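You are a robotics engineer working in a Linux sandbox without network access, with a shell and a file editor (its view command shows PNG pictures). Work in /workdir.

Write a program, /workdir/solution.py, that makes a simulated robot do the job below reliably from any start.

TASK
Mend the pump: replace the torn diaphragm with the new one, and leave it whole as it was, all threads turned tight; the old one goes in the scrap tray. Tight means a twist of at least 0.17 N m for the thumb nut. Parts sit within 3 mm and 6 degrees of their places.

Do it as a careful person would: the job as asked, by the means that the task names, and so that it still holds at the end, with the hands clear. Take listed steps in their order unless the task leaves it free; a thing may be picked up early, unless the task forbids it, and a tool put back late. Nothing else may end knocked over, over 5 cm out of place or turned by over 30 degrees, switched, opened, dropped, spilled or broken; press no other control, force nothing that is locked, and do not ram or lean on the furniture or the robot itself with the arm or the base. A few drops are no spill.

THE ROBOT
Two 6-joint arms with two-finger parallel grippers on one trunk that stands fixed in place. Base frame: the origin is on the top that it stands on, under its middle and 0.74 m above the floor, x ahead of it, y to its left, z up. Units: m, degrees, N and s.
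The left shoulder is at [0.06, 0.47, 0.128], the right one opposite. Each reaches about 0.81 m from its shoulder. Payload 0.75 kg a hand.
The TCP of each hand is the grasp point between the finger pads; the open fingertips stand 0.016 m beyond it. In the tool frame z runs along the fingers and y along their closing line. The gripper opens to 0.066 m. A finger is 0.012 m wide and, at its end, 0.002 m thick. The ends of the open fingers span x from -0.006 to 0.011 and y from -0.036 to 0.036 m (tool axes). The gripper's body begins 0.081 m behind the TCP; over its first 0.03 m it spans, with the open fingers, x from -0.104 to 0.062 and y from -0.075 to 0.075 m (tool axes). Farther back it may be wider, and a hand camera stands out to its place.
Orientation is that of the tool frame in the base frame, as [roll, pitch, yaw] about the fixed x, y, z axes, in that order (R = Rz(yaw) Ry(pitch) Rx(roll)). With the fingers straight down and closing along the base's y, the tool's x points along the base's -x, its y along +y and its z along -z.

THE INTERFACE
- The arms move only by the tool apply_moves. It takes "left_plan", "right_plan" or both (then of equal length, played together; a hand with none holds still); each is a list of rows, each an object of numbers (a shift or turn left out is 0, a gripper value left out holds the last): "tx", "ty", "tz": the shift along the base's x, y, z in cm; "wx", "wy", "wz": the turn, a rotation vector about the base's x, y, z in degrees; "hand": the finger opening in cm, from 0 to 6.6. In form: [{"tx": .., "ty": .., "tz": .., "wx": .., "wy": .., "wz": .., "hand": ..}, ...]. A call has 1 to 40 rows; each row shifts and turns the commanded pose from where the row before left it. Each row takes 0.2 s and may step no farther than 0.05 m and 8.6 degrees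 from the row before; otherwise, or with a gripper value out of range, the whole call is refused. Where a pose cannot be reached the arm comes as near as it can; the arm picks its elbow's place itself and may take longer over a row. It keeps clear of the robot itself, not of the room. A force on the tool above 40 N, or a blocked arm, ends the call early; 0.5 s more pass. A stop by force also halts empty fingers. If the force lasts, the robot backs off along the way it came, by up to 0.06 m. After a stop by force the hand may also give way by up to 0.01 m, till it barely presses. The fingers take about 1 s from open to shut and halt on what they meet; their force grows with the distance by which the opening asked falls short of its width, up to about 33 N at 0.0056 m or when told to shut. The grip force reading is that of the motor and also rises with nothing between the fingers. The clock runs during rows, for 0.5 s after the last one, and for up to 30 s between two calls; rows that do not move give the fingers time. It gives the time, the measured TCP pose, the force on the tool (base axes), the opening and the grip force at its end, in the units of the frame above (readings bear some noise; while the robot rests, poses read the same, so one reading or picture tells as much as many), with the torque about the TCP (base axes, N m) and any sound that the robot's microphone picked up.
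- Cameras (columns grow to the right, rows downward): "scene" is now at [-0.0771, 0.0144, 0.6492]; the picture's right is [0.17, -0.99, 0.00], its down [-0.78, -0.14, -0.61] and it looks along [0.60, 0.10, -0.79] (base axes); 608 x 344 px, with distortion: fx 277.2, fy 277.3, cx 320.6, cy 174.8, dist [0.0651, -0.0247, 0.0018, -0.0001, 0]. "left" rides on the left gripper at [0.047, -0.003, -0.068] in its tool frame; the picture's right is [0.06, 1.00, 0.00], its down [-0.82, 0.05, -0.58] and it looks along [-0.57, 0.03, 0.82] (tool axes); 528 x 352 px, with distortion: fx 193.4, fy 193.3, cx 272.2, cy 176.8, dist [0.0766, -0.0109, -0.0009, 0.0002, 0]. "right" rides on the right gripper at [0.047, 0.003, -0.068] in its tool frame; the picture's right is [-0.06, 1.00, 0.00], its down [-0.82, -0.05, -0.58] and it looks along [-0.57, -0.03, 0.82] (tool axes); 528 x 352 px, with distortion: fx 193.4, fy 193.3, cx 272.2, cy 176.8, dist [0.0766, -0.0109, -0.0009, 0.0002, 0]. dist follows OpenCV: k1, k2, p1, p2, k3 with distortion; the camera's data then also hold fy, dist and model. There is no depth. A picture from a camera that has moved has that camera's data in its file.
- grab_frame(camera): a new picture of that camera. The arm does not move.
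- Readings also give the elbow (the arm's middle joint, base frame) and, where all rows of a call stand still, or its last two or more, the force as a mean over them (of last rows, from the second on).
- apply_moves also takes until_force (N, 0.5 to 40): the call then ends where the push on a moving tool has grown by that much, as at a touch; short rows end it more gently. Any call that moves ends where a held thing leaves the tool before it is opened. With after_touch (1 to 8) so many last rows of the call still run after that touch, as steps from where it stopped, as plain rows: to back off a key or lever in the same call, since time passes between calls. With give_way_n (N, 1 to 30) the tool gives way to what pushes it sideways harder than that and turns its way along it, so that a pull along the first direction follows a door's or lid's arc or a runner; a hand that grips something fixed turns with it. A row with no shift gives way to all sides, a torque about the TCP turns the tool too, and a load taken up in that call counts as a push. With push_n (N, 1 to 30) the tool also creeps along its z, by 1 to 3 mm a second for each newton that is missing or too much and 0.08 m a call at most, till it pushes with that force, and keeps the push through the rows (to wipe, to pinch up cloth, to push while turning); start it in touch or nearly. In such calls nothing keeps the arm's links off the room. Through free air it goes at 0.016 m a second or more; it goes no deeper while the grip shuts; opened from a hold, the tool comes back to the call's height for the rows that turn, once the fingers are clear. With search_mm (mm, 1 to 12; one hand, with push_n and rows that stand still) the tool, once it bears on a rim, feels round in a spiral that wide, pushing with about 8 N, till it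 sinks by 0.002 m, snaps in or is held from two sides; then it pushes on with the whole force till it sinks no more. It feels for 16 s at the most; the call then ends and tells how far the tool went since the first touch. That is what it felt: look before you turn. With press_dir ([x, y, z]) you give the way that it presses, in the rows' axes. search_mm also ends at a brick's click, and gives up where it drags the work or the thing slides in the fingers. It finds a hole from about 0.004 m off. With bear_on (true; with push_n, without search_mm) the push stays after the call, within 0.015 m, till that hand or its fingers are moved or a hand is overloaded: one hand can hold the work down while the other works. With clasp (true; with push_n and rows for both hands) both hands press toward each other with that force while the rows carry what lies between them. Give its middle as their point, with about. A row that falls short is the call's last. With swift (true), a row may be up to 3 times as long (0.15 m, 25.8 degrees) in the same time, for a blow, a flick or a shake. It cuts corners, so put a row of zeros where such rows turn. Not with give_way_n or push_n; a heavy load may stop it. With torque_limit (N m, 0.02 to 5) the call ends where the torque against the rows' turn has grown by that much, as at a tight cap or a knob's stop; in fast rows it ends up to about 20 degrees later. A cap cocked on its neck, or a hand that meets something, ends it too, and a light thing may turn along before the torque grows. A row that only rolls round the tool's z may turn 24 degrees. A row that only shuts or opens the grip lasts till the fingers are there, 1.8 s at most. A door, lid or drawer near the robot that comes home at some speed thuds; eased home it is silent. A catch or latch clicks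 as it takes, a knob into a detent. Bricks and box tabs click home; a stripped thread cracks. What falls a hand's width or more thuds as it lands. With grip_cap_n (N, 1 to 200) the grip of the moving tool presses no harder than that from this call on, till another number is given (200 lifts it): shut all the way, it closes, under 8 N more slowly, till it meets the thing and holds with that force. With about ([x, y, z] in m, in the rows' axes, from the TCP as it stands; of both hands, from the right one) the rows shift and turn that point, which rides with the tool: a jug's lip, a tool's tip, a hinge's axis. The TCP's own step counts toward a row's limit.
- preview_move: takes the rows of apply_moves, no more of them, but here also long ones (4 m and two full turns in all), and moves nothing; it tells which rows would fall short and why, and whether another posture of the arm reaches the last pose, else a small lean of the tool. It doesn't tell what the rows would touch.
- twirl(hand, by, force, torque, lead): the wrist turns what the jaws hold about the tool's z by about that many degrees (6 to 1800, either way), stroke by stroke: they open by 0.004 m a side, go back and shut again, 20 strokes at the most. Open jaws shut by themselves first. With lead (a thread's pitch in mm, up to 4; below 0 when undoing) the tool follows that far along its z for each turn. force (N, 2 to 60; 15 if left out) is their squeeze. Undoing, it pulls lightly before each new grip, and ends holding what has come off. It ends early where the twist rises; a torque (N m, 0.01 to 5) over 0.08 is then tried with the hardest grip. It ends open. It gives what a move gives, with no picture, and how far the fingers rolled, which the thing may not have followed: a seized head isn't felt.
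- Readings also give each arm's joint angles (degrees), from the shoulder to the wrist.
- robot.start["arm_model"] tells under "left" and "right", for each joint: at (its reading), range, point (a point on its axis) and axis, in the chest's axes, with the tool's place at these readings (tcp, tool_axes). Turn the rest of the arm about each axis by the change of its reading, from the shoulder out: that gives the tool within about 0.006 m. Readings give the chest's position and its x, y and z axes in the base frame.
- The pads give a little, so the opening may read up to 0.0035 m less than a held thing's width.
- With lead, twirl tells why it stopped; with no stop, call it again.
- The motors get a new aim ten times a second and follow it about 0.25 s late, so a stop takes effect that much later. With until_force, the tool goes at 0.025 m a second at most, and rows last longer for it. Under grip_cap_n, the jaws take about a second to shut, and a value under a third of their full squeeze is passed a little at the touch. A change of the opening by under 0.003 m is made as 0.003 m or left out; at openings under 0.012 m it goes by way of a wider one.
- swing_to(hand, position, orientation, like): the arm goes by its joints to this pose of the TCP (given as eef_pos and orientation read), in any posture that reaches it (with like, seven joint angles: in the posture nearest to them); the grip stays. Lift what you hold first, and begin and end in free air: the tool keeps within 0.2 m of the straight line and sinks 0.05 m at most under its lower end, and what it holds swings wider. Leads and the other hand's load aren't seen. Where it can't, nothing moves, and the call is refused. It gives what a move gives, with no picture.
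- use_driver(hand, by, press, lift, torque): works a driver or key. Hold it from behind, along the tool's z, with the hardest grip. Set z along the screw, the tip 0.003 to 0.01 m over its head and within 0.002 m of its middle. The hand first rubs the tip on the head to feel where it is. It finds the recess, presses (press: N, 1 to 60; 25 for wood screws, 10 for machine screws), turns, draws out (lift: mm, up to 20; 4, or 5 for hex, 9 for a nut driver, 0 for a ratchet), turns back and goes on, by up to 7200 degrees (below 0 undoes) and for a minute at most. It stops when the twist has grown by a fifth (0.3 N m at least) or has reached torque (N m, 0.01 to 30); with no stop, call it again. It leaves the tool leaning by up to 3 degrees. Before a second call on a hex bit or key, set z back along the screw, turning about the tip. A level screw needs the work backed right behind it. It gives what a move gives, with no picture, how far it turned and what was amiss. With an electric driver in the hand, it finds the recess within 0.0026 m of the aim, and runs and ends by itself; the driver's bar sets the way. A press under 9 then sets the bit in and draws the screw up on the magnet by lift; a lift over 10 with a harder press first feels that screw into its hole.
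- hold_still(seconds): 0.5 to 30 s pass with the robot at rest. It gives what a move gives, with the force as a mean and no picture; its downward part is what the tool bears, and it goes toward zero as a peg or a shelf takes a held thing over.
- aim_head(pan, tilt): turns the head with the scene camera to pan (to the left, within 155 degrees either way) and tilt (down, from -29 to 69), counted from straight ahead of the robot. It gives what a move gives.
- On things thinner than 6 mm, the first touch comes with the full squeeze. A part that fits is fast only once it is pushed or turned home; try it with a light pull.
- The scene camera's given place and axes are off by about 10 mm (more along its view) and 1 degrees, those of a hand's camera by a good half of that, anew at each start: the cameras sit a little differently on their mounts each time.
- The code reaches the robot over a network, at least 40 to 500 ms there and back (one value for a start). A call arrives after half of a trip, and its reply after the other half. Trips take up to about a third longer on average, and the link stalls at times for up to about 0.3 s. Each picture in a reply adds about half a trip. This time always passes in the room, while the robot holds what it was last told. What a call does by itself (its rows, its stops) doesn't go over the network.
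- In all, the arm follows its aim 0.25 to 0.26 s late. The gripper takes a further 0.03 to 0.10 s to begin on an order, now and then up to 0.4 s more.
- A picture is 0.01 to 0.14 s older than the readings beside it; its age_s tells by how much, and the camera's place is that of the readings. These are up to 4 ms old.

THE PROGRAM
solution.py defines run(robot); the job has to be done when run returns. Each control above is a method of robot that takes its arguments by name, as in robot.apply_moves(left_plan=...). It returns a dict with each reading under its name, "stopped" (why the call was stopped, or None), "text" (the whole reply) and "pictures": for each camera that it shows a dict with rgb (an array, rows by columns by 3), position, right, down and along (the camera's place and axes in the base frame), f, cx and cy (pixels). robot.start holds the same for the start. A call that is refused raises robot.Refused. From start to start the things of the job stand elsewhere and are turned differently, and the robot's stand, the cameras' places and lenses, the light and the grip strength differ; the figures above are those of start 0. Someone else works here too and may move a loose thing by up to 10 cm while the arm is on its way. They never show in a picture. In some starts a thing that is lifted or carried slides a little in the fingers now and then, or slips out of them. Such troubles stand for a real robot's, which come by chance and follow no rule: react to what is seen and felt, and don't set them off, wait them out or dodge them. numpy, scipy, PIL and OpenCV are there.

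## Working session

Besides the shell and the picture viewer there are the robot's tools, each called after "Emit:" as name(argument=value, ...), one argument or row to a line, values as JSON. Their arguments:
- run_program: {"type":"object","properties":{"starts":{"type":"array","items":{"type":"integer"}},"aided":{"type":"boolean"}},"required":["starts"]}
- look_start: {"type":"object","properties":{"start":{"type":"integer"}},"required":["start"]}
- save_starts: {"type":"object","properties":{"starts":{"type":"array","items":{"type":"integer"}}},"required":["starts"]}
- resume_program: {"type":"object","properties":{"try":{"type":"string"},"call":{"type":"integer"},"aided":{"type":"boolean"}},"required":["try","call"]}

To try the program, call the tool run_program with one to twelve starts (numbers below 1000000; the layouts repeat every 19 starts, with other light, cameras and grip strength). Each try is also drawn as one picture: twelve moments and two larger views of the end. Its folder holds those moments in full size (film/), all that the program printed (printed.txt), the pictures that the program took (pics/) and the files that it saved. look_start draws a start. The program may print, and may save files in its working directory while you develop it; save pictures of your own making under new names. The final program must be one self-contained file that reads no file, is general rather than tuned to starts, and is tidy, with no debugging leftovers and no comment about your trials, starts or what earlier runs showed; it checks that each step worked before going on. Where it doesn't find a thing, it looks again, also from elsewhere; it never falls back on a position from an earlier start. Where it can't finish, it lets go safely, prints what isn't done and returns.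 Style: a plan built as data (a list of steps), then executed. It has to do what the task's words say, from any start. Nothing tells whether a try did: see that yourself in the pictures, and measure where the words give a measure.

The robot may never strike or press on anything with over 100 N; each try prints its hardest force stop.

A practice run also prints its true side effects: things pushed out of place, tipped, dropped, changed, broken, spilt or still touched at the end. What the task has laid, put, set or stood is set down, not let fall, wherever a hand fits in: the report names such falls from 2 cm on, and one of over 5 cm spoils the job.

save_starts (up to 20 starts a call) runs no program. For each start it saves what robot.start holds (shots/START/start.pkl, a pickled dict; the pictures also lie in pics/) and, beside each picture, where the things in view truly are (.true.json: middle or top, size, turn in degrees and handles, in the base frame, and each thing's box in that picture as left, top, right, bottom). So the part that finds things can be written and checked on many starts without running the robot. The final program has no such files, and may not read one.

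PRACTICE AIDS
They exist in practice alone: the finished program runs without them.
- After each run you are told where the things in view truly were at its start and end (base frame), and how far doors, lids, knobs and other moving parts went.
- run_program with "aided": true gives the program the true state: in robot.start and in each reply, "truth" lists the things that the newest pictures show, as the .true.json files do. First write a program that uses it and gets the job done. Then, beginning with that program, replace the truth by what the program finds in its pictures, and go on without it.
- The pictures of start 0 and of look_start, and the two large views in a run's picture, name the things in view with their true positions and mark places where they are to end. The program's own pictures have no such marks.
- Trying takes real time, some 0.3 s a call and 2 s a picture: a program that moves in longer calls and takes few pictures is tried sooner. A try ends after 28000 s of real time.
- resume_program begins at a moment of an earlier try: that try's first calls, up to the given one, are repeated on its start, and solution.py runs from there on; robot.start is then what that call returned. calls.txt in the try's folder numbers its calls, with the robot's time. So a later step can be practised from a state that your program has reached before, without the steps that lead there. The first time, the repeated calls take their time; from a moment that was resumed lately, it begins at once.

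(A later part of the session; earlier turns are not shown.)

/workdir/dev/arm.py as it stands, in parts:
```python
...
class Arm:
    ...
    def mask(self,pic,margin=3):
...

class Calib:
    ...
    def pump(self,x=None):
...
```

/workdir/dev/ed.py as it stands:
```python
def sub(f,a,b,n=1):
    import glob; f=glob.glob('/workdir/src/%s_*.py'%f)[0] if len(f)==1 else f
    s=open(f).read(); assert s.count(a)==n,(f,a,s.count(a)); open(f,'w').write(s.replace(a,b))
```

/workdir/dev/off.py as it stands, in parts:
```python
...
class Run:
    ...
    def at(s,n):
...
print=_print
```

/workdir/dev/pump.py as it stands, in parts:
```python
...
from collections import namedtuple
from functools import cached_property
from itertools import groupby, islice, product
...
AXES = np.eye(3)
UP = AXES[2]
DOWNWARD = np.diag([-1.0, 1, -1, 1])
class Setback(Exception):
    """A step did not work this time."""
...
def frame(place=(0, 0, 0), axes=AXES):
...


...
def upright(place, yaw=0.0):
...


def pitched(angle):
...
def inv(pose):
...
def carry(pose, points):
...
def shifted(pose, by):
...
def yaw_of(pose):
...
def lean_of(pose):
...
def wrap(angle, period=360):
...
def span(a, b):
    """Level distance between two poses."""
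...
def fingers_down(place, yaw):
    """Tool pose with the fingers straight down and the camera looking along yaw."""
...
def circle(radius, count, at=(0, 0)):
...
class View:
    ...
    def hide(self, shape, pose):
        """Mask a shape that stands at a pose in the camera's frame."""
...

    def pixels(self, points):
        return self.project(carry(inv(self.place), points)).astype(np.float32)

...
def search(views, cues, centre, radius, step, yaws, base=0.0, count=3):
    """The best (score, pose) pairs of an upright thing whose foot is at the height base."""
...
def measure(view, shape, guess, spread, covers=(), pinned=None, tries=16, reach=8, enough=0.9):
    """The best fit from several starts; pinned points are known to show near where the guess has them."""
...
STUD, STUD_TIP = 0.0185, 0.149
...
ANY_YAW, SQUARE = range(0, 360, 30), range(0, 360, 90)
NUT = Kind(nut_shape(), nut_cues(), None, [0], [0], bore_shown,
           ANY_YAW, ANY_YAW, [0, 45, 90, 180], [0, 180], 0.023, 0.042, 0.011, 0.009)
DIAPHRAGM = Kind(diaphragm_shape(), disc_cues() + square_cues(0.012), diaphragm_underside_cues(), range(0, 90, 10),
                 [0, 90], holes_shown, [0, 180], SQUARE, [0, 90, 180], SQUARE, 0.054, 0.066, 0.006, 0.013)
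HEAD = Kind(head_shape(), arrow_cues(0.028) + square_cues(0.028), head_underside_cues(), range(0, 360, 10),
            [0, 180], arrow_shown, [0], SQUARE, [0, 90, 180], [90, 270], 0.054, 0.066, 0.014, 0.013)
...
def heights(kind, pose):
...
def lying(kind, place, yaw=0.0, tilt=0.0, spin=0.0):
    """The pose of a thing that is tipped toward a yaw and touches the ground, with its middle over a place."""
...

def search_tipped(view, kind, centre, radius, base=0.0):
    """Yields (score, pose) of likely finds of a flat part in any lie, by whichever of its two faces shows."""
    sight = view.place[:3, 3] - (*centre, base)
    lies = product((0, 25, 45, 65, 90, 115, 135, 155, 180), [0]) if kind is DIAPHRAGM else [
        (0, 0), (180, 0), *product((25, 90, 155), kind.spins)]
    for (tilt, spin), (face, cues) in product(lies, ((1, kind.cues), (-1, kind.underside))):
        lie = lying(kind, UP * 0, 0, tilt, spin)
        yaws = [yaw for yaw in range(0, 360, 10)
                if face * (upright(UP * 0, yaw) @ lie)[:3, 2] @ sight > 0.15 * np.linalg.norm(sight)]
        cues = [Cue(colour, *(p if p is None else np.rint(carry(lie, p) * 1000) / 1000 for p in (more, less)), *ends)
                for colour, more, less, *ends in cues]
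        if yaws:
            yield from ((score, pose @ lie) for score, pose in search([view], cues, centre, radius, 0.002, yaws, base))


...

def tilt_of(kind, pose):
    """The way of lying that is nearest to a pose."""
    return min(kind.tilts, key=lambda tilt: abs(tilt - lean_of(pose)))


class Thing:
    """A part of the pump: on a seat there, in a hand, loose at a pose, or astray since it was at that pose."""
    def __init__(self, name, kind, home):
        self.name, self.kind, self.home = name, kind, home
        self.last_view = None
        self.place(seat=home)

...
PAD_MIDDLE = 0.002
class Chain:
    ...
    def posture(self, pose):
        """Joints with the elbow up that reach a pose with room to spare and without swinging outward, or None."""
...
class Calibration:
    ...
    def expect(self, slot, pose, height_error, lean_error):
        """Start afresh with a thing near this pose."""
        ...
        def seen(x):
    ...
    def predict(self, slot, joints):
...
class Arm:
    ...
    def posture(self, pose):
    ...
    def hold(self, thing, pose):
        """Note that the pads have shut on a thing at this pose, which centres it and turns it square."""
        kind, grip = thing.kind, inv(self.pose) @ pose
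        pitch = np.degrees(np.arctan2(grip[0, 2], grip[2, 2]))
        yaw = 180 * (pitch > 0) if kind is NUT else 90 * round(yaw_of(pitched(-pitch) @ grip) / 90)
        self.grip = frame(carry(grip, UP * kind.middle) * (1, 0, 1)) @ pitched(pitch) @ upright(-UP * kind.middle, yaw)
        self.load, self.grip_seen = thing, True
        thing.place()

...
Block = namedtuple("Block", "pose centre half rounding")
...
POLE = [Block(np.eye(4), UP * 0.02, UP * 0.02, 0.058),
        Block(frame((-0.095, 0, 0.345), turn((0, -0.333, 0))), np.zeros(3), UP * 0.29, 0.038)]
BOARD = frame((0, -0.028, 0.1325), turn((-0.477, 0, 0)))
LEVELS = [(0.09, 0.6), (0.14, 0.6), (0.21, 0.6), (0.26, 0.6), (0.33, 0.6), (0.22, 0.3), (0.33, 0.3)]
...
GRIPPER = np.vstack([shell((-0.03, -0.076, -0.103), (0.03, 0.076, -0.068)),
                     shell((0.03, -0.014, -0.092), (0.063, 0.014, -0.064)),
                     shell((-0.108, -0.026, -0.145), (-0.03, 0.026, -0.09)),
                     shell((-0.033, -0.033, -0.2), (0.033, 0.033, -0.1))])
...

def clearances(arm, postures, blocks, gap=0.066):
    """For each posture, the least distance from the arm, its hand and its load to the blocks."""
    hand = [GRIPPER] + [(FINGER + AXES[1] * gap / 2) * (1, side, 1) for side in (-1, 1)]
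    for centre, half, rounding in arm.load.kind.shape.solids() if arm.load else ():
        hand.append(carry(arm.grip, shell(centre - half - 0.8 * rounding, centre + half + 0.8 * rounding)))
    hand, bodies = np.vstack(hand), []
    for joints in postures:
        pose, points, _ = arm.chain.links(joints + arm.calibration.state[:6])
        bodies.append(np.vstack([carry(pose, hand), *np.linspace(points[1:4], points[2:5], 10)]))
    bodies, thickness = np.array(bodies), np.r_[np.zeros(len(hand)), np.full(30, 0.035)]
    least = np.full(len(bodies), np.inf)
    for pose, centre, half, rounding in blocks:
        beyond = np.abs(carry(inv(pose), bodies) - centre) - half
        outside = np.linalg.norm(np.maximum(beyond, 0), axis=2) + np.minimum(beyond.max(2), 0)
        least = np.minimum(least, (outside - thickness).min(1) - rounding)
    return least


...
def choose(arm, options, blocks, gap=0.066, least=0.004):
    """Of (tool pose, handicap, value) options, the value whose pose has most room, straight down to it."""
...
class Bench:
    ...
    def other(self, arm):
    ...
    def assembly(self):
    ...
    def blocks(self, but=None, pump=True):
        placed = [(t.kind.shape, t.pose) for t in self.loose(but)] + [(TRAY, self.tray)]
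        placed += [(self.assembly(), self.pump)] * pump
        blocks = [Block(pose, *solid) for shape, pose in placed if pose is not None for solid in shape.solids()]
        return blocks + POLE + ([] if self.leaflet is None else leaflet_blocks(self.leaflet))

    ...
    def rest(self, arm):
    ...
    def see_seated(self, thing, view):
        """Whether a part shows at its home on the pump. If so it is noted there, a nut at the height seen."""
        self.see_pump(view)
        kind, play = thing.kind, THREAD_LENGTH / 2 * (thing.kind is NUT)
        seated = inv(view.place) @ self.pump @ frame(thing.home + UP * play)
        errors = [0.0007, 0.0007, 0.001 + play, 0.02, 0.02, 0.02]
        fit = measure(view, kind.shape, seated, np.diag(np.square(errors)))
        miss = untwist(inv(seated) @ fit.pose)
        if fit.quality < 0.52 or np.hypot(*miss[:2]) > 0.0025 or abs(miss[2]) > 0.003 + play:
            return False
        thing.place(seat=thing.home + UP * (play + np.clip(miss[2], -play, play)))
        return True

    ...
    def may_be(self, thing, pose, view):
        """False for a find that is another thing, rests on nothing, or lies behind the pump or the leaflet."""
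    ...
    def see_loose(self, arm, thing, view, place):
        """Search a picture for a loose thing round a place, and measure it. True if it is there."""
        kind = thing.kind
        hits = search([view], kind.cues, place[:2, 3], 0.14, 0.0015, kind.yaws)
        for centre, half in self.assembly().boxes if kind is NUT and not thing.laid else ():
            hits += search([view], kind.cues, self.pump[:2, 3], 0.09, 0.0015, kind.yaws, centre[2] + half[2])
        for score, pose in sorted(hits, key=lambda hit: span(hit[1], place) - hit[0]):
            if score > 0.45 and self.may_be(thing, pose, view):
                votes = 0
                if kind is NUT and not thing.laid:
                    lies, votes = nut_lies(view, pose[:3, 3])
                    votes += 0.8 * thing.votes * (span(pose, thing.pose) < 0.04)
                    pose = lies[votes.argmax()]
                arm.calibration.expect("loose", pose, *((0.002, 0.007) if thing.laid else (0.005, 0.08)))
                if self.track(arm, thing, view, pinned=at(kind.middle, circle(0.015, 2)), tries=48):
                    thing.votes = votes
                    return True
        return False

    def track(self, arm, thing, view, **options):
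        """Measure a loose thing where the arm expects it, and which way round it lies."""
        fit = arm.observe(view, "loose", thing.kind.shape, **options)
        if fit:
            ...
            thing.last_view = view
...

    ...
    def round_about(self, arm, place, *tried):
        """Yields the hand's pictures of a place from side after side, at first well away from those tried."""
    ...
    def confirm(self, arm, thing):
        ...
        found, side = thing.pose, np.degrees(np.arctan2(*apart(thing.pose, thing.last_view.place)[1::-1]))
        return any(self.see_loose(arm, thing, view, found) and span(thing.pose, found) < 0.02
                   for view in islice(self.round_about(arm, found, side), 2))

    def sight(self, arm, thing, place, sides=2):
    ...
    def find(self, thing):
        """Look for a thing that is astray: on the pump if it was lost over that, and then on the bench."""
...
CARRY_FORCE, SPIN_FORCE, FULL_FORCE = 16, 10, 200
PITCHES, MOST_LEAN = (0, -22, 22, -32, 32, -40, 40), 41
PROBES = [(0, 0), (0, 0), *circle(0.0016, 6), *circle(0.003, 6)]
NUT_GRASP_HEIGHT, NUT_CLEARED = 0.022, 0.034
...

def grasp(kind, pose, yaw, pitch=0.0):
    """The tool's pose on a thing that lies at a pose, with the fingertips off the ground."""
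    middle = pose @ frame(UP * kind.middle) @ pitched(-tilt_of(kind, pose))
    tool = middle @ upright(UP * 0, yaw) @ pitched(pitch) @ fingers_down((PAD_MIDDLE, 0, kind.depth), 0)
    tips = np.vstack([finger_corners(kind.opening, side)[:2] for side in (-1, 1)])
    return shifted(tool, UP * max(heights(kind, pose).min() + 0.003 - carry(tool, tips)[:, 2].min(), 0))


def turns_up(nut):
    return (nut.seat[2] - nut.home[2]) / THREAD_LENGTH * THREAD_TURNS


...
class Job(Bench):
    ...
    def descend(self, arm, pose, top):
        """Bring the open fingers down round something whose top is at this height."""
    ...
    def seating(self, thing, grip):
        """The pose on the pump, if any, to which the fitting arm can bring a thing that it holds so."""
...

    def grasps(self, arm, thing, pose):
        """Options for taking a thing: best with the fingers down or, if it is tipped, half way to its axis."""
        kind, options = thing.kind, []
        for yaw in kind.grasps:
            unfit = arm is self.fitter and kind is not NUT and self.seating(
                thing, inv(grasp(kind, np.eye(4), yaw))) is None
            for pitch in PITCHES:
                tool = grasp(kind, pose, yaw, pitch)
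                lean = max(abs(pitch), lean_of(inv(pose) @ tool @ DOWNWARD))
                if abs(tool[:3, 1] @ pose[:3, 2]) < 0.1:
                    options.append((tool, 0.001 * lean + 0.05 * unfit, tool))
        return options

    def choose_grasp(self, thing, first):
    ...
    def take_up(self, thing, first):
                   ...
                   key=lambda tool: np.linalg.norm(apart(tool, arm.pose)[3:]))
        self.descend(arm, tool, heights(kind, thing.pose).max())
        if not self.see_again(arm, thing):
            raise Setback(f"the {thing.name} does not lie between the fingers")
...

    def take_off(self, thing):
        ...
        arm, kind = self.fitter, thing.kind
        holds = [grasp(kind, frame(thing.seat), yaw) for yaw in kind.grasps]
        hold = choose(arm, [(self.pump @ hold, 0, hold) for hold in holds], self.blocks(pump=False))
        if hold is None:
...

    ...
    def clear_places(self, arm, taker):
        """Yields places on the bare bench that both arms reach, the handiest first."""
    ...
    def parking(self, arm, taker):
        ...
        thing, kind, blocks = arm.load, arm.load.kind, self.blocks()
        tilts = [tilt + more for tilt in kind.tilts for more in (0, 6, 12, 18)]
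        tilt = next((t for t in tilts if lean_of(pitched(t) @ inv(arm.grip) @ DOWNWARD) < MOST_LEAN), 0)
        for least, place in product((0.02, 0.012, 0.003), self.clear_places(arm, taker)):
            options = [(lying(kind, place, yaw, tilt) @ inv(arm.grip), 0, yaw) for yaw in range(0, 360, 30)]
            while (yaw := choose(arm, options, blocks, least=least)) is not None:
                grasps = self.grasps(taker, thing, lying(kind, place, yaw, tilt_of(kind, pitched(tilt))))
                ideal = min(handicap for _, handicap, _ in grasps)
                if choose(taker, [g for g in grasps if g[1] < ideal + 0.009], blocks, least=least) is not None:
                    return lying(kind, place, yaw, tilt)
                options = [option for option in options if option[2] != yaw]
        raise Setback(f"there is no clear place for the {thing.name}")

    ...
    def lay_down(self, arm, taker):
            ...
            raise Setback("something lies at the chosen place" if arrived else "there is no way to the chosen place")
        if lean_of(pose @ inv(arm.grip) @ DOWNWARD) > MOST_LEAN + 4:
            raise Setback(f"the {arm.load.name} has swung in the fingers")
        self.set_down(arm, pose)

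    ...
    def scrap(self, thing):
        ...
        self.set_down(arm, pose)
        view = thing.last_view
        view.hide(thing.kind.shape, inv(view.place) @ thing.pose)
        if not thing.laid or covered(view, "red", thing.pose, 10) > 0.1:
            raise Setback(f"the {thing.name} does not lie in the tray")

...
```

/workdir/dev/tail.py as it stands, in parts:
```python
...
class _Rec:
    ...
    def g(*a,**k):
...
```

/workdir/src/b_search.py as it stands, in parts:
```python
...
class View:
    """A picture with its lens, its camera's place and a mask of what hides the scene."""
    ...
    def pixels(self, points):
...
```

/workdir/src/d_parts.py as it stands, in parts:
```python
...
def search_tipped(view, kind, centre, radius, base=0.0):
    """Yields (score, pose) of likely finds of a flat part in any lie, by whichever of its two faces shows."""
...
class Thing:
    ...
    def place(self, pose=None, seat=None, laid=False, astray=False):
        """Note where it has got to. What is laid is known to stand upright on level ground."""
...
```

```bash
cd /workdir/dev && cat > t62.py <<'E'
from off import *
import sys,time,off
cases=[(600,308,487,'torn',(217,165,6)),(600,1067,1207,'head',(350,106,18)),(600,1271,1416,'new',(302,104,25)),(601,841,914,'head',(392,193,25)),(602,1254,1418,'head',(206,133,27)),(603,620,693,'head',(194,157,27)),(604,468,684,'head',(438,251,27)),(606,373,558,'new',None),(608,314,528,'torn',(309,112,23)),(610,363,543,'torn',None),(610,716,906,'new',None),(608,708,963,'head',None)]
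last=None
for s,a,b,w,c in cases[int(sys.argv[1])::2]:
    if s!=last: R=Run(f'053_start{s}'); last=s
    t=getattr(R.job,w); k=0; print('==',s,a,w,c); seen=[]
    if c is None:
        sc=next(r for m,kw,r in R.L[a:] if m=='grab_frame' and kw['camera']=='scene'); v=View(sc['pictures']['scene']); R.at(next(n for n in R.looks if n>a))
        H=sorted(search_tipped(v,t.kind,np.array([0.25,0.1]),0.3),key=lambda h:-h[0]); H=[h for h in H if R.job.may_be(t,h[1],v)]; c=H[0][1][:3,3]*1e3; print('scene',H[0][0],c)
    c=np.array(c)/1e3
    for n in R.looks:
        if not a<n<b: continue
        arm,v=R.at(n); x,y=v.pixels(c[None])[0].astype(int)
        if not(30<x<500 and 25<y<320) or v.mask[y,x] or np.linalg.norm(v.place[:3,3]-c)>0.33 or any(np.linalg.norm(v.place[:3,3]-e)<0.04 for e in seen): continue
        seen.append(v.place[:3,3])
        t0=time.time(); H=sorted(search_tipped(v,t.kind,c[:2],0.14),key=lambda h:-h[0])
        H=[h for h in H if h[0]>0.55 and R.job.may_be(t,h[1],v)][:8]; F=[]
        for sc,P in H:
            arm.calibration.expect('loose',P,0.008,0.15)
            f=measure(v,t.kind.shape,*arm.calibration.predict('loose',arm.joints),pinned=at(t.kind.middle,circle(0.015,2)),tries=24)
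            F.append((f.quality,sc,P,v.place@f.pose))
        F.sort(key=lambda f:-f[0]-0.3*f[1])
        print(n,'%.1fs'%(time.time()-t0),*['| q%.2f s%.2f l%.0f>%.0f %s'%(q,sc,lean_of(P),lean_of(Q),np.rint((carry(Q,UP*t.kind.middle)-c)*1e3).astype(int)) for q,sc,P,Q in F[:3]])
        k+=1
        if k>=5: break
    off._OUT.clear(); off._FITS.clear()
E
(python t62.py 0 > /tmp/a.log 2>&1 &  python t62.py 1 > /tmp/b.log 2>&1; wait); cat /tmp/a.log /tmp/b.log
```

```text
== 600 308 torn (217, 165, 6)
319 1.4s | q0.94 s1.01 l180>175 [ 0  3 -1] | q0.86 s1.01 l155>167 [-1  3 -2] | q0.86 s0.99 l135>134 [2 0 5]
321 1.5s | q0.94 s1.01 l180>178 [2 2 0] | q0.84 s1.00 l155>164 [0 3 7] | q0.76 s1.00 l90>77 [  5 -14  19]
323 1.3s | q0.99 s1.00 l180>179 [ 6  1 -8] | q0.87 s1.00 l155>167 [ 4  2 -3] | q0.83 s1.00 l135>122 [-4  2 12]
338 1.5s | q0.85 s1.00 l180>178 [-1  2  0] | q0.71 s0.96 l155>157 [-6 16 11] | q0.70 s0.91 l65>71 [-1  9 19]
340 1.2s | q0.95 s0.99 l180>176 [-49 -83   3] | q0.90 s1.01 l180>179 [1 3 0] | q0.84 s0.98 l155>152 [-48 -80  11]
== 600 1271 new (302, 104, 25)
1301 1.5s | q0.97 s0.92 l155>146 [ 3  6 -4] | q0.90 s0.92 l135>136 [ 0  7 -6] | q0.84 s0.87 l135>133 [-97   7  -1]
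1311 1.1s | q1.00 s1.00 l180>180 [-83  62 -19] | q1.00 s1.00 l155>179 [-83  62 -18] | q1.00 s0.97 l155>145 [5 9 1]
1316 1.4s | q0.93 s1.01 l180>175 [-89  58 -21] | q0.88 s0.90 l115>136 [-2  4  0] | q0.84 s0.99 l155>175 [-91  56 -18]
1318 1.5s | q0.99 s0.92 l155>145 [-3  4  1] | q0.95 s0.91 l135>144 [-3  3  1] | q0.82 s0.82 l180>149 [-2  5 -1]
1385 1.3s | q1.00 s0.94 l135>144 [4 8 1] | q1.00 s0.93 l155>145 [4 8 1] | q0.89 s0.97 l115>136 [3 9 3]
== 602 1254 head (206, 133, 27)
1281 1.9s | q0.59 s0.78 l180>179 [  3 -41 -14] | q0.51 s0.81 l155>158 [-14   9  12] | q0.52 s0.69 l0>23 [-29 -61 -24]
1283 2.0s | q0.49 s0.65 l25>16 [-39 -57 -17] | q0.47 s0.66 l180>160 [-69 -85  -9] | q0.42 s0.65 l0>1 [-33 -46  -8]
1295 1.7s | q0.81 s0.72 l180>172 [-113  -61  -14] | q0.77 s0.72 l90>90 [-2 -4  2] | q0.56 s0.88 l0>1 [  0   8 -10]
1301 1.7s | q0.89 s0.71 l90>90 [-2 -5  0] | q0.74 s0.74 l90>90 [-2 -5  0] | q0.65 s0.73 l155>172 [-127  -74  -15]
1413 1.8s | q0.75 s0.75 l155>156 [-92 -29   4] | q0.64 s0.82 l25>33 [-11 -18  -4] | q0.59 s0.76 l155>145 [-8  8 -7]
== 604 468 head (438, 251, 27)
498 1.4s | q0.45 s0.61 l180>172 [  9 -21  -2] | q0.43 s0.66 l155>158 [  7 -16   0] | q0.35 s0.62 l90>90 [21 -5 -3]
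500 1.7s | q0.85 s0.86 l90>90 [ 8 -5  0] | q0.85 s0.59 l90>90 [ 8 -5  0] | q0.54 s0.94 l180>163 [ 24   6 -32]
507 1.9s | q0.80 s0.69 l90>90 [ 8 -6  0] | q0.50 s0.69 l155>135 [10 -6 10] | q0.43 s0.70 l180>166 [ 33 -14 -32]
509 2.1s | q0.68 s0.79 l90>90 [ 7 -5  1] | q0.69 s0.75 l90>90 [ 7 -5  1] | q0.54 s0.74 l180>172 [ -4 -22 -31]
669 1.8s | q0.87 s0.71 l90>90 [ 9 -6 -1] | q0.42 s0.71 l180>172 [ 32  -9 -28] | q0.42 s0.68 l155>157 [ 21  -5 -18]
== 608 314 torn (309, 112, 23)
318 1.6s | q0.82 s0.94 l45>42 [8 1 0] | q0.81 s0.89 l25>42 [8 1 0] | q0.65 s0.82 l45>33 [145 113   4]
320 1.5s | q0.75 s0.92 l155>156 [-95  -5  -6] | q0.78 s0.81 l180>169 [-95  -3 -17] | q0.65 s0.89 l135>132 [-91  -1   0]
322 1.4s | q0.89 s0.87 l155>158 [-82  11  -4] | q0.90 s0.78 l180>174 [-109    0  -14] | q0.85 s0.85 l65>50 [13  1  4]
324 1.2s | q0.98 s0.93 l135>134 [-116  -23   -1] | q0.94 s0.91 l90>80 [-79  -8  12] | q0.84 s1.00 l115>116 [-103  -18    4]
326 1.7s | q0.80 s0.75 l45>42 [7 1 0] | q0.82 s0.61 l65>61 [134 -15  16] | q0.66 s0.72 l90>86 [18  0  3]
== 610 716 new None
scene 0.9355650375638213 [226. 180.  12.]
720 1.3s | q1.00 s0.91 l180>179 [ 10 -15  -9] | q0.96 s0.93 l155>160 [  4 -12   6] | q0.85 s0.89 l135>137 [  5 -15   9]
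722 1.3s | q0.95 s0.85 l180>173 [ 14 -12 -11] | q0.86 s0.88 l155>165 [  7 -15   2] | q0.85 s0.84 l45>41 [70 41 12]
724 1.1s | q1.00 s0.88 l155>168 [  8 -16   0] | q0.95 s0.90 l180>172 [  6 -17  -2] | q0.86 s0.85 l90>96 [  2 -25  13]
727 1.5s | q0.97 s0.95 l155>178 [  8 -14  -3] | q0.85 s0.94 l180>172 [ 11 -16  -7] | q0.80 s0.88 l115>114 [  5 -12   3]
730 1.6s | q0.80 s0.79 l180>176 [-123 -104   -3] | q0.76 s0.86 l25>21 [57 56  5] | q0.65 s0.83 l155>135 [-126 -107   -5]
== 600 1067 head (350, 106, 18)
1071 1.9s | q0.73 s0.77 l180>179 [ 5  6 -1] | q0.51 s0.69 l155>156 [ 3 13  9] | q0.48 s0.73 l25>31 [17 72  0]
1094 1.8s | q0.81 s0.73 l180>178 [6 7 0] | q0.71 s0.67 l155>175 [ 1 13  5] | q0.69 s0.65 l25>28 [-46  22   7]
1096 1.9s | q0.69 s0.95 l180>178 [4 8 0] | q0.67 s0.87 l155>149 [ 7  0 -5] | q0.65 s0.89 l155>174 [5 9 1]
1109 1.8s | q0.82 s0.86 l180>179 [-3  2  0] | q0.73 s0.69 l155>174 [-2  6 -1] | q0.72 s0.68 l155>156 [-35 -55   3]
1111 1.8s | q0.75 s0.86 l180>174 [-1  2 -1] | q0.69 s0.72 l155>175 [-3  1  2] | q0.67 s0.75 l155>168 [-1  3 -2]
== 601 841 head (392, 193, 25)
849 1.9s | q0.62 s0.71 l0>13 [ 12  38 -19] | q0.60 s0.71 l90>84 [-26  32   1] | q0.62 s0.62 l155>151 [25 16  3]
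854 1.3s | q0.85 s0.88 l0>16 [ 6 -6 -2] | q0.69 s0.76 l155>163 [ 6 -6 -2] | q0.69 s0.73 l180>164 [ 6 -6 -3]
856 1.6s | q0.89 s0.88 l0>16 [ 6 -4 -3] | q0.67 s0.85 l180>165 [ 6 -4 -3] | q0.69 s0.79 l155>163 [ 6 -4 -2]
860 1.2s | q0.92 s0.73 l0>15 [ 7 -4 -2] | q0.62 s0.67 l90>96 [12  4 12] | q0.54 s0.61 l155>158 [13 -5 -9]
863 1.4s | q0.89 s0.89 l0>14 [ 6 -4 -2] | q0.61 s0.90 l180>162 [ 6 -3 -1] | q0.50 s0.87 l155>166 [ 9 -5 -2]
== 603 620 head (194, 157, 27)
626 1.8s | q0.50 s0.68 l180>178 [ -2 -11 -12] | q0.51 s0.59 l90>97 [ 1 -5 -2] | q0.50 s0.60 l90>89 [16 -8  0]
628 1.7s | q0.56 s0.75 l180>170 [  8   2 -10] | q0.53 s0.77 l155>163 [ 7 -2 -3] | q0.52 s0.60 l0>23 [ 13  18 -29]
631 1.8s | q0.62 s0.73 l180>178 [ 4  7 -4] | q0.58 s0.83 l155>165 [ 4  5 -5] | q0.62 s0.65 l155>173 [-107 -112   -6]
634 1.5s | q0.86 s0.91 l90>90 [-4 -4 -1] | q0.83 s0.84 l90>90 [-4 -4 -1] | q0.74 s0.86 l90>90 [-4 -3 -1]
640 1.7s | q0.91 s0.90 l90>91 [-3 -6 -2] | q0.60 s0.91 l180>168 [  1 -18 -15] | q0.53 s0.87 l155>165 [-6  4  6]
== 606 373 new None
scene 1.009975333634635 [240. -52.  12.]
378 1.2s | q1.00 s1.01 l180>172 [-15  18 -10] | q0.99 s1.01 l155>170 [-14  18  -7] | q0.87 s1.01 l135>125 [-11  12   6]
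380 1.4s | q1.00 s1.01 l180>176 [-22  21 -16] | q0.91 s1.01 l155>163 [-12  18   2] | q0.76 s0.94 l115>106 [-2  8 12]
382 1.8s | q0.79 s0.77 l135>136 [137  32  14] | q0.76 s0.72 l180>169 [136  34  -4] | q0.71 s0.71 l90>90 [139 -67  15]
385 1.6s | q0.96 s1.01 l180>180 [-14  17  -6] | q0.83 s1.01 l155>175 [-14  17  -6] | q0.74 s0.94 l90>84 [-1  3 16]
388 1.4s | q1.00 s1.01 l155>155 [-13  16   5] | q1.00 s1.01 l180>179 [-14  16  -6] | q1.00 s1.01 l135>135 [-11  12  11]
== 610 363 torn None
scene 0.9174371167199215 [228. 180.  12.]
367 1.5s | q0.96 s0.82 l135>132 [ -5 -44  13] | q0.90 s0.96 l180>177 [  7 -15  -7] | q0.71 s0.94 l135>148 [  6 -16   5]
369 1.2s | q0.89 s0.87 l180>179 [  7 -12  -5] | q0.80 s0.86 l155>167 [  8 -14   0] | q0.78 s0.81 l115>118 [12 -9 11]
390 1.6s | q0.95 s0.89 l180>173 [ 13 -24 -11] | q0.79 s0.80 l155>173 [ 0 -8  4] | q0.74 s0.74 l155>155 [-74 -18   6]
392 1.4s | q0.89 s0.89 l180>179 [ 10 -10  -3] | q0.84 s0.86 l155>167 [  7 -14   0] | q0.81 s0.86 l65>56 [26  7 18]
394 1.1s | q1.00 s1.01 l155>153 [  8 -15   0] | q1.00 s1.00 l180>180 [  7 -15  -4] | q0.89 s0.99 l135>139 [  9 -17  13]
== 608 708 head None
scene 0.8481142216350299 [284.2 233.   36.8]
764 1.6s | q0.96 s0.74 l180>180 [  2  -3 -23] | q0.63 s0.75 l25>23 [-59 -11 -13] | q0.63 s0.72 l155>162 [-22 -15 -13]
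787 1.6s | q0.87 s0.84 l180>179 [  3  -4 -23] | q0.87 s0.82 l155>178 [  2  -4 -23] | q0.69 s0.85 l155>173 [  1  -4 -20]
905 1.4s | q1.00 s0.82 l180>179 [  2  -3 -23] | q1.00 s0.79 l155>176 [  2  -3 -24] | q0.78 s0.79 l155>154 [  2  -4 -18]
907 1.5s | q0.90 s0.82 l180>180 [  2  -2 -24] | q0.90 s0.80 l155>180 [  2  -3 -23] | q0.90 s0.73 l155>179 [  2  -3 -23]
```

```bash
cd /workdir/dev && python - <<'E'
from ed import sub
# ---- parts
sub('d','''def tilt_of(kind, pose):
    """The way of lying that is nearest to a pose."""
    return min(kind.tilts, key=lambda tilt: abs(tilt - lean_of(pose)))


''','')
sub('d','''        self.last_view = None
''','''        self.last_view, self.tried = None, []
''')
sub('d','''def search_tipped(view, kind, centre, radius, base=0.0):
    """Yields (score, pose) of likely finds of a flat part in any lie, by whichever of its two faces shows."""
    sight = view.place[:3, 3] - (*centre, base)
    lies = product((0, 25, 45, 65, 90, 115, 135, 155, 180), [0]) if kind is DIAPHRAGM else [
        (0, 0), (180, 0), *product((25, 90, 155), kind.spins)]
    for (tilt, spin), (face, cues) in product(lies, ((1, kind.cues), (-1, kind.underside))):
''','''def search_tipped(view, kind, centre, radius, base=0.0, faces=(1, -1)):
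    """Yields (score, pose) of likely finds of a flat part in any lie, by its top (1) or its underside (-1)."""
    sight = view.place[:3, 3] - (*centre, base)
    lies = product((25, 90, 155), kind.spins) if kind is HEAD else product((25, 45, 65, 90, 115, 135, 155), [0])
    for (tilt, spin), face in product([(0, 0), (180, 0), *lies], faces):
''')
sub('d','''                for colour, more, less, *ends in cues]
''','''                for colour, more, less, *ends in (kind.cues if face > 0 else kind.underside)]
''')
sub('b','''    def pixels(self, points):
''','''    def without(self, shape, pose):
        """The same view with a shape masked that stands at a pose in the base's frame."""
        view = copy(self)
        view.mask = self.mask.copy()
        view.hide(shape, inv(self.place) @ pose)
        return view

    def pixels(self, points):
''')
sub('a','''from functools''','''from copy import copy
from functools''')
# ---- arm
sub('e','''        yaw = 180 * (pitch > 0) if kind is NUT else 90 * round(yaw_of(pitched(-pitch) @ grip) / 90)
''','''        yaw = 0 if kind is NUT else 90 * round(yaw_of(pitched(-pitch) @ grip) / 90)
''')
sub('e','''        self.load, self.grip_seen = thing, True
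''','''        self.load, self.grip_seen, thing.tried = thing, True, []
''')
# ---- room
sub('f','''BOARD = frame(''','''BEYOND_SHOULDERS = [Block(np.eye(4), AXES[1] * side * 0.68, np.array([0.15, 0.1, 0.9]), 0.0) for side in (-1, 1)]
BOARD = frame(''')
sub('f','''def clearances(''','''def headroom(tool):
    """How far the gripper's body is above the bench."""
    return carry(tool, GRIPPER)[:, 2].min()


def clearances(''')
# ---- bench
sub('g','''        return blocks + POLE + ([] if''','''        return blocks + POLE + BEYOND_SHOULDERS + ([] if''')
sub('g','''        if fit.quality < 0.52 or np.hypot''','''        if fit.quality < (0.52 if kind is NUT else 0.64) or np.hypot''')
sub('g','''        kind = thing.kind
        hits = search([view], kind.cues, place[:2, 3], 0.14, 0.0015, kind.yaws)
''','''        kind = thing.kind
        if kind is not NUT and not thing.laid:
            return self.see_fallen(arm, thing, view, place)
        hits = search([view], kind.cues, place[:2, 3], 0.14, 0.0015, kind.yaws)
''')
sub('g','''        for centre, half in self.assembly().boxes if kind is NUT and not thing.laid else ():
''','''        for centre, half in () if thing.laid else self.assembly().boxes:
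''')
sub('g','''                if kind is NUT and not thing.laid:
                    lies, votes''','''                if not thing.laid:
                    lies, votes''')
sub('g','''    def track(self, arm,''','''    def see_fallen(self, arm, thing, view, place):
        """Measure a flat part in each lie that a picture suggests, on the bench or on the studs, and keep the best."""
        kind, finds = thing.kind, []
        hits = [*search_tipped(view.without(self.assembly(), self.pump), kind, place[:2, 3], 0.14),
                *search_tipped(view, kind, self.pump[:2, 3], 0.04, STUD_TIP - 0.02, faces=[1])]
        hits = [hit for hit in hits if hit[0] > 0.55 and self.may_be(thing, hit[1], view)]
        for score, pose in sorted(hits, key=lambda hit: -hit[0])[:10]:
            arm.calibration.expect("loose", pose, 0.008, 0.15)
            fit = measure(view, kind.shape, *arm.calibration.predict("loose", arm.joints),
                          pinned=at(kind.middle, circle(0.015, 2)), tries=24)
            pose = view.place @ fit.pose
            if fit.quality > 0.66:
                finds.append((fit.quality + 0.3 * score + 0.08 * (abs(wrap(lean_of(pose), 90)) < 9), pose))
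        if finds:
            arm.calibration.expect("loose", max(finds, key=lambda find: find[0])[1], 0.008, 0.15)
        return bool(finds and self.track(arm, thing, view, pinned=at(kind.middle, circle(0.015, 2))))

    def track(self, arm,''')
sub('g','''        return any(self.see_loose(arm, thing, view, found) and span(thing.pose, found) < 0.02
                   for view in islice(self.round_about(arm, found, side), 2))
''','''        for view in islice(self.round_about(arm, found, side), 2):
            seen = thing.kind is not NUT and self.track(arm, thing, view, least=0.7, tries=32)
            if (seen or self.see_loose(arm, thing, view, found)) and span(thing.pose, found) < 0.02:
                return True
        return False
''')
# ---- job
sub('g','''PITCHES, MOST_LEAN = (0, -22, 22, -32, 32, -40, 40), 41
''','''PITCHES, HEADROOM = (0, -22, 22, -32, 32, -40, 40), 0.015
''')
sub('g','''def grasp(kind, pose, yaw, pitch=0.0):
    """The tool's pose on a thing that lies at a pose, with the fingertips off the ground."""
    middle = pose @ frame(UP * kind.middle) @ pitched(-tilt_of(kind, pose))
    tool = middle @ upright(UP * 0, yaw) @ pitched(pitch) @ fingers_down((PAD_MIDDLE, 0, kind.depth), 0)
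''','''def by_ports(kind, yaw):
    """Whether a grasp takes the head by the faces that bear its ports."""
    return kind is HEAD and yaw % 180 != 0


def grasp(kind, pose, yaw, pitch=0.0):
    """The tool's pose on a thing that lies at a pose, with the fingertips off the ground and beside any port."""
    middle = pose @ upright(UP * kind.middle, yaw)
    level = middle @ pitched(np.degrees(np.arctan2(middle[2, 0], middle[2, 2])))
    tool = level @ pitched(pitch) @ fingers_down((PAD_MIDDLE, 0, kind.depth), 0)
    if by_ports(kind, yaw):
        tool = shifted(tool, middle[:3, 0] * np.copysign(0.017, 0.1 - tool[:3, 2] @ middle[:3, 0]))
''')
sub('g','''    def grasps(self, arm, thing, pose):
        """Options for taking a thing: best with the fingers down or, if it is tipped, half way to its axis."""
        kind, options = thing.kind, []
        for yaw in kind.grasps:
            unfit = arm is self.fitter and kind is not NUT and self.seating(
                thing, inv(grasp(kind, np.eye(4), yaw))) is None
            for pitch in PITCHES:
                tool = grasp(kind, pose, yaw, pitch)
                lean = max(abs(pitch), lean_of(inv(pose) @ tool @ DOWNWARD))
                if abs(tool[:3, 1] @ pose[:3, 2]) < 0.1:
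                    options.append((tool, 0.001 * lean + 0.05 * unfit, tool))
        return options
''','''    def serves(self, arm, thing, pose, yaw):
        """Whether a grasp will do for what comes next: to right a thing that is tipped over, or else to fit it."""
        kind = thing.kind
        if lean_of(pose) > 60:
            return kind is not HEAD or by_ports(kind, yaw)
        if kind is NUT or by_ports(kind, yaw) or arm is not self.fitter:
            return not by_ports(kind, yaw)
        return self.seating(thing, inv(grasp(kind, np.eye(4), yaw))) is not None

    def grasps(self, arm, thing, pose):
        """Options for taking a thing: best with the fingers down or half way to its axis, and from a side untried."""
        options = []
        for yaw in thing.kind.grasps:
            handicap = 0 if self.serves(arm, thing, pose, yaw) else 0.05
            for tool in (grasp(thing.kind, pose, yaw, pitch) for pitch in PITCHES):
                lean = max(lean_of(tool @ DOWNWARD), lean_of(inv(pose) @ tool @ DOWNWARD))
                tried = sum(abs(tool[:3, 1] @ other[:3, 1]) > 0.9 for other in thing.tried)
                if abs(tool[2, 1]) < (0.15 if thing.kind is NUT else 0.5) and headroom(tool) > HEADROOM:
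                    options.append((tool, handicap + 0.001 * lean + 0.03 * tried, tool))
        return options
''')
sub('g','''        self.descend(arm, tool, heights(kind, thing.pose).max())
''','''        thing.tried.append(tool)
        self.descend(arm, tool, heights(kind, thing.pose).max())
''')
sub('g','''for yaw in kind.grasps]
        hold = choose''','''for yaw in kind.grasps if not by_ports(kind, yaw)]
        hold = choose''')
sub('g','''        tilts = [tilt + more for tilt in kind.tilts for more in (0, 6, 12, 18)]
        tilt = next((t for t in tilts if lean_of(pitched(t) @ inv(arm.grip) @ DOWNWARD) < MOST_LEAN), 0)
        for least, place in product((0.02, 0.012, 0.003), self.clear_places(arm, taker)):
            options = [(lying(kind, place, yaw, tilt) @ inv(arm.grip), 0, yaw) for yaw in range(0, 360, 30)]
            while (yaw := choose(arm, options, blocks, least=least)) is not None:
                grasps = self.grasps(taker, thing, lying(kind, place, yaw, tilt_of(kind, pitched(tilt))))
                ideal = min(handicap for _, handicap, _ in grasps)
                if choose(taker, [g for g in grasps if g[1] < ideal + 0.009], blocks, least=least) is not None:
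                    return lying(kind, place, yaw, tilt)
''','''        let_go, at_rest = best_lie(kind, arm.grip)
        for least, place in product((0.02, 0.012, 0.003), self.clear_places(arm, taker)):
            options = [(upright(place, yaw) @ let_go @ inv(arm.grip), 0, yaw) for yaw in ANY_YAW]
            while (yaw := choose(arm, options, blocks, least=least)) is not None:
                grasps = self.grasps(taker, thing, upright(place, yaw) @ at_rest)
                ideal = min(handicap for _, handicap, _ in grasps)
                if choose(taker, [g for g in grasps if g[1] < ideal + 0.009], blocks, least=least) is not None:
                    return upright(place, yaw) @ let_go
''')
sub('g','''def turns_up(nut):''','''def best_lie(kind, grip):
    """The most upright lie that the hand can give a thing it holds so: its pose as it is let go, and then at rest."""
    for tilt, more, spin in product(kind.tilts, (0, 6, 12, 18), kind.spins):
        tool = (pose := lying(kind, UP * 0, 0, tilt + more, spin)) @ inv(grip)
        if abs(tool[2, 1]) < 0.15 and headroom(tool) > HEADROOM:
            return pose, lying(kind, UP * 0, 0, tilt, spin)
    raise Setback("the load cannot be set down as it is held")


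def turns_up(nut):''')
sub('g','''        if lean_of(pose @ inv(arm.grip) @ DOWNWARD) > MOST_LEAN + 4:
''','''        if headroom(pose @ inv(arm.grip)) < HEADROOM / 2:
''')
sub('g','''        view = thing.last_view
        view.hide(thing.kind.shape, inv(view.place) @ thing.pose)
''','''        view = thing.last_view.without(thing.kind.shape, thing.pose)
''')
E
cd /workdir && cat src/[a-h]_*.py > dev/pump.py && cd dev && cat > t63.py <<'E'
from off import *
import off
R=Run('053_start603'); arm,v=R.at(R.looks[10]); job=R.job
a=job.arms[0]
for z in (0.02,0.065,0.11,0.17,0.22,0.33):
    print(z,[(r,None if (q:=a.chain.posture(fingers_down((0.06,0.47-r,z),-90))) is None else (round(np.degrees(q[1])),round(clearances(a,[q],BEYOND_SHOULDERS)[0]*1e3))) for r in (0.16,0.19,0.21,0.23,0.25,0.28)])
for kind,nm in ((NUT,'nut'),(DIAPHRAGM,'dia'),(HEAD,'head')):
    t={'nut':job.nuts[0],'dia':job.new,'head':job.head}[nm]; t.tried=[]
    for tilt in (0,25,45,90,135,180):
        P=lying(kind,(0.3,0.25,0),30,tilt,kind.spins[0]); G=sorted(job.grasps(a,t,P),key=lambda g:g[1]); out=[]
        for tool,h,_ in G:
            if h>G[0][1]+0.002: break
            try: l,r=best_lie(kind,inv(tool)@P); out.append((round(h,3),round(headroom(tool)*1e3),round(lean_of(l)),round(lean_of(l@inv(P)@tool@DOWNWARD))))
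            except Setback: out.append('x')
        print(nm,tilt,len(G),sorted(set(out),key=str))
E
python t63.py
```

```text
0.02 [(0.16, None), (0.19, (-15, 51)), (0.21, (-11, 72)), (0.23, (-8, 75)), (0.25, (-4, 75)), (0.28, (1, 75))]
0.065 [(0.16, (-30, -26)), (0.19, (-23, 10)), (0.21, (-19, 32)), (0.23, (-15, 54)), (0.25, (-11, 74)), (0.28, (-5, 75))]
0.11 [(0.16, (-35, -52)), (0.19, (-28, -17)), (0.21, (-24, 5)), (0.23, (-20, 27)), (0.25, (-16, 48)), (0.28, (-10, 75))]
0.17 [(0.16, (-38, -66)), (0.19, (-32, -35)), (0.21, (-27, -14)), (0.23, (-23, 7)), (0.25, (-19, 28)), (0.28, (-14, 59))]
0.22 [(0.16, (-38, -67)), (0.19, (-32, -38)), (0.21, (-28, -18)), (0.23, (-24, 2)), (0.25, (-21, 22)), (0.28, (-15, 52))]
0.33 [(0.16, (-33, -44)), (0.19, (-28, -18)), (0.21, (-25, 1)), (0.23, (-21, 19)), (0.25, (-18, 38)), (0.28, (-12, 68))]
nut 0 84 [(np.float64(0.0), 84, 0, 0)]
nut 25 14 [(np.float64(0.022), 58, 0, 3), (np.float64(0.022), 63, 0, 3)]
nut 45 14 [(np.float64(0.023), 57, 0, 23), (np.float64(0.023), 63, 0, 23)]
nut 90 14 [(np.float64(0.05), 17, 6, 44), (np.float64(0.05), 29, 12, 38)]
nut 135 14 [(np.float64(0.095), 17, 51, 44), (np.float64(0.095), 29, 57, 38)]
nut 180 84 [(np.float64(0.14), 15, 180, 40), (np.float64(0.14), 15, 96, 44), (np.float64(0.14), 29, 102, 38), (np.float64(0.14), 29, 180, 40)]
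dia 0 28 [(np.float64(0.0), 83, 0, 0)]
dia 25 28 [(np.float64(0.022), 65, 0, 3), (np.float64(0.022), 71, 0, 3)]
dia 45 14 [(np.float64(0.023), 72, 0, 23), (np.float64(0.023), 78, 0, 23)]
dia 90 14 [(np.float64(0.05), 35, 6, 44), (np.float64(0.05), 47, 12, 38)]
dia 135 14 [(np.float64(0.095), 32, 90, 5), (np.float64(0.095), 43, 90, 5)]
dia 180 28 [(np.float64(0.14), 15, 90, 50), (np.float64(0.14), 29, 96, 44)]
head 0 28 [(np.float64(0.0), 91, 0, 0)]
head 25 28 [(np.float64(0.025), 65, 0, 0)]
head 45 14 [(np.float64(0.073), 90, 0, 23), (np.float64(0.073), 95, 0, 23)]
head 90 14 [(np.float64(0.05), 52, 0, 50), (np.float64(0.05), 64, 6, 44)]
head 135 14 [(np.float64(0.095), 49, 90, 5), (np.float64(0.095), 61, 90, 5)]
head 180 28 [(np.float64(0.14), 22, 90, 50), (np.float64(0.14), 34, 90, 50)]
```

```bash
cd /workdir; ls; ls src dev | head -120; wc -l src/*; cat build.sh
```

```text
__pycache__
build.sh
dev
mont.py
pics
runs
shots
solution.py
src
src_047
src_048
src_050
src_051
src_v1
start0
dev:
__pycache__
arm.py
ba1.pkl
ba1.py
collect.py
devlib.py
ed.py
exp.py
final_042.py
final_045.py
final_051.py
geo.py
kin.py
off.py
parts.py
pump.py
rec.py
replay.py
res.py
s1.py
s2.py
s3.py
s4.py
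s5.py
s6.py
sum.sh
t1.pkl
t1.py
t10.py
t11.py
t12.py
t13.py
t14.py
t15.py
t16.py
t17.py
t18.py
t19.py
t2.py
t20.py
t21.py
t22.py
t23.py
t24.py
t25.py
t26.py
t27.py
t28.py
t29.py
t3.py
t30.py
t31.py
t32.py
t33.py
t34.py
t35.py
t4.pkl
t4.py
t40.py
t41.py
t42.py
t43.py
t44.py
t45.py
t46.py
t47.py
t48.py
t49.py
t5.pkl
t5.py
t50.pkl
t50.py
t51.py
t51_0.pkl
t51_1.pkl
t51a.log
t51b.log
t52.py
t53.py
t54.py
t55.py
t56.py
t57.pkl
t57.py
t58.py
t59.py
t6.py
t60.py
t61.py
t62.py
t63.py
t7.py
t8.py
t9.py
tail.py
track.py
x1.py
x2.py
x3.py
zoom.py

src:
a_geometry.py
b_search.py
c_edges.py
d_parts.py
e_arm.py
f_room.py
g_job.py
h_plan.py
   124 src/a_geometry.py
   133 src/b_search.py
   168 src/c_edges.py
   209 src/d_parts.py
   380 src/e_arm.py
   118 src/f_room.py
   812 src/g_job.py
    52 src/h_plan.py
  1996 total
#!/bin/bash
# build.sh [final]  -> solution.py
cd /workdir; cat src/[a-h]_*.py > dev/pump.py
if [ "$1" = final ]; then cp dev/pump.py solution.py; else cat dev/pump.py dev/tail.py $1 > solution.py; fi
python -m py_compile solution.py
```

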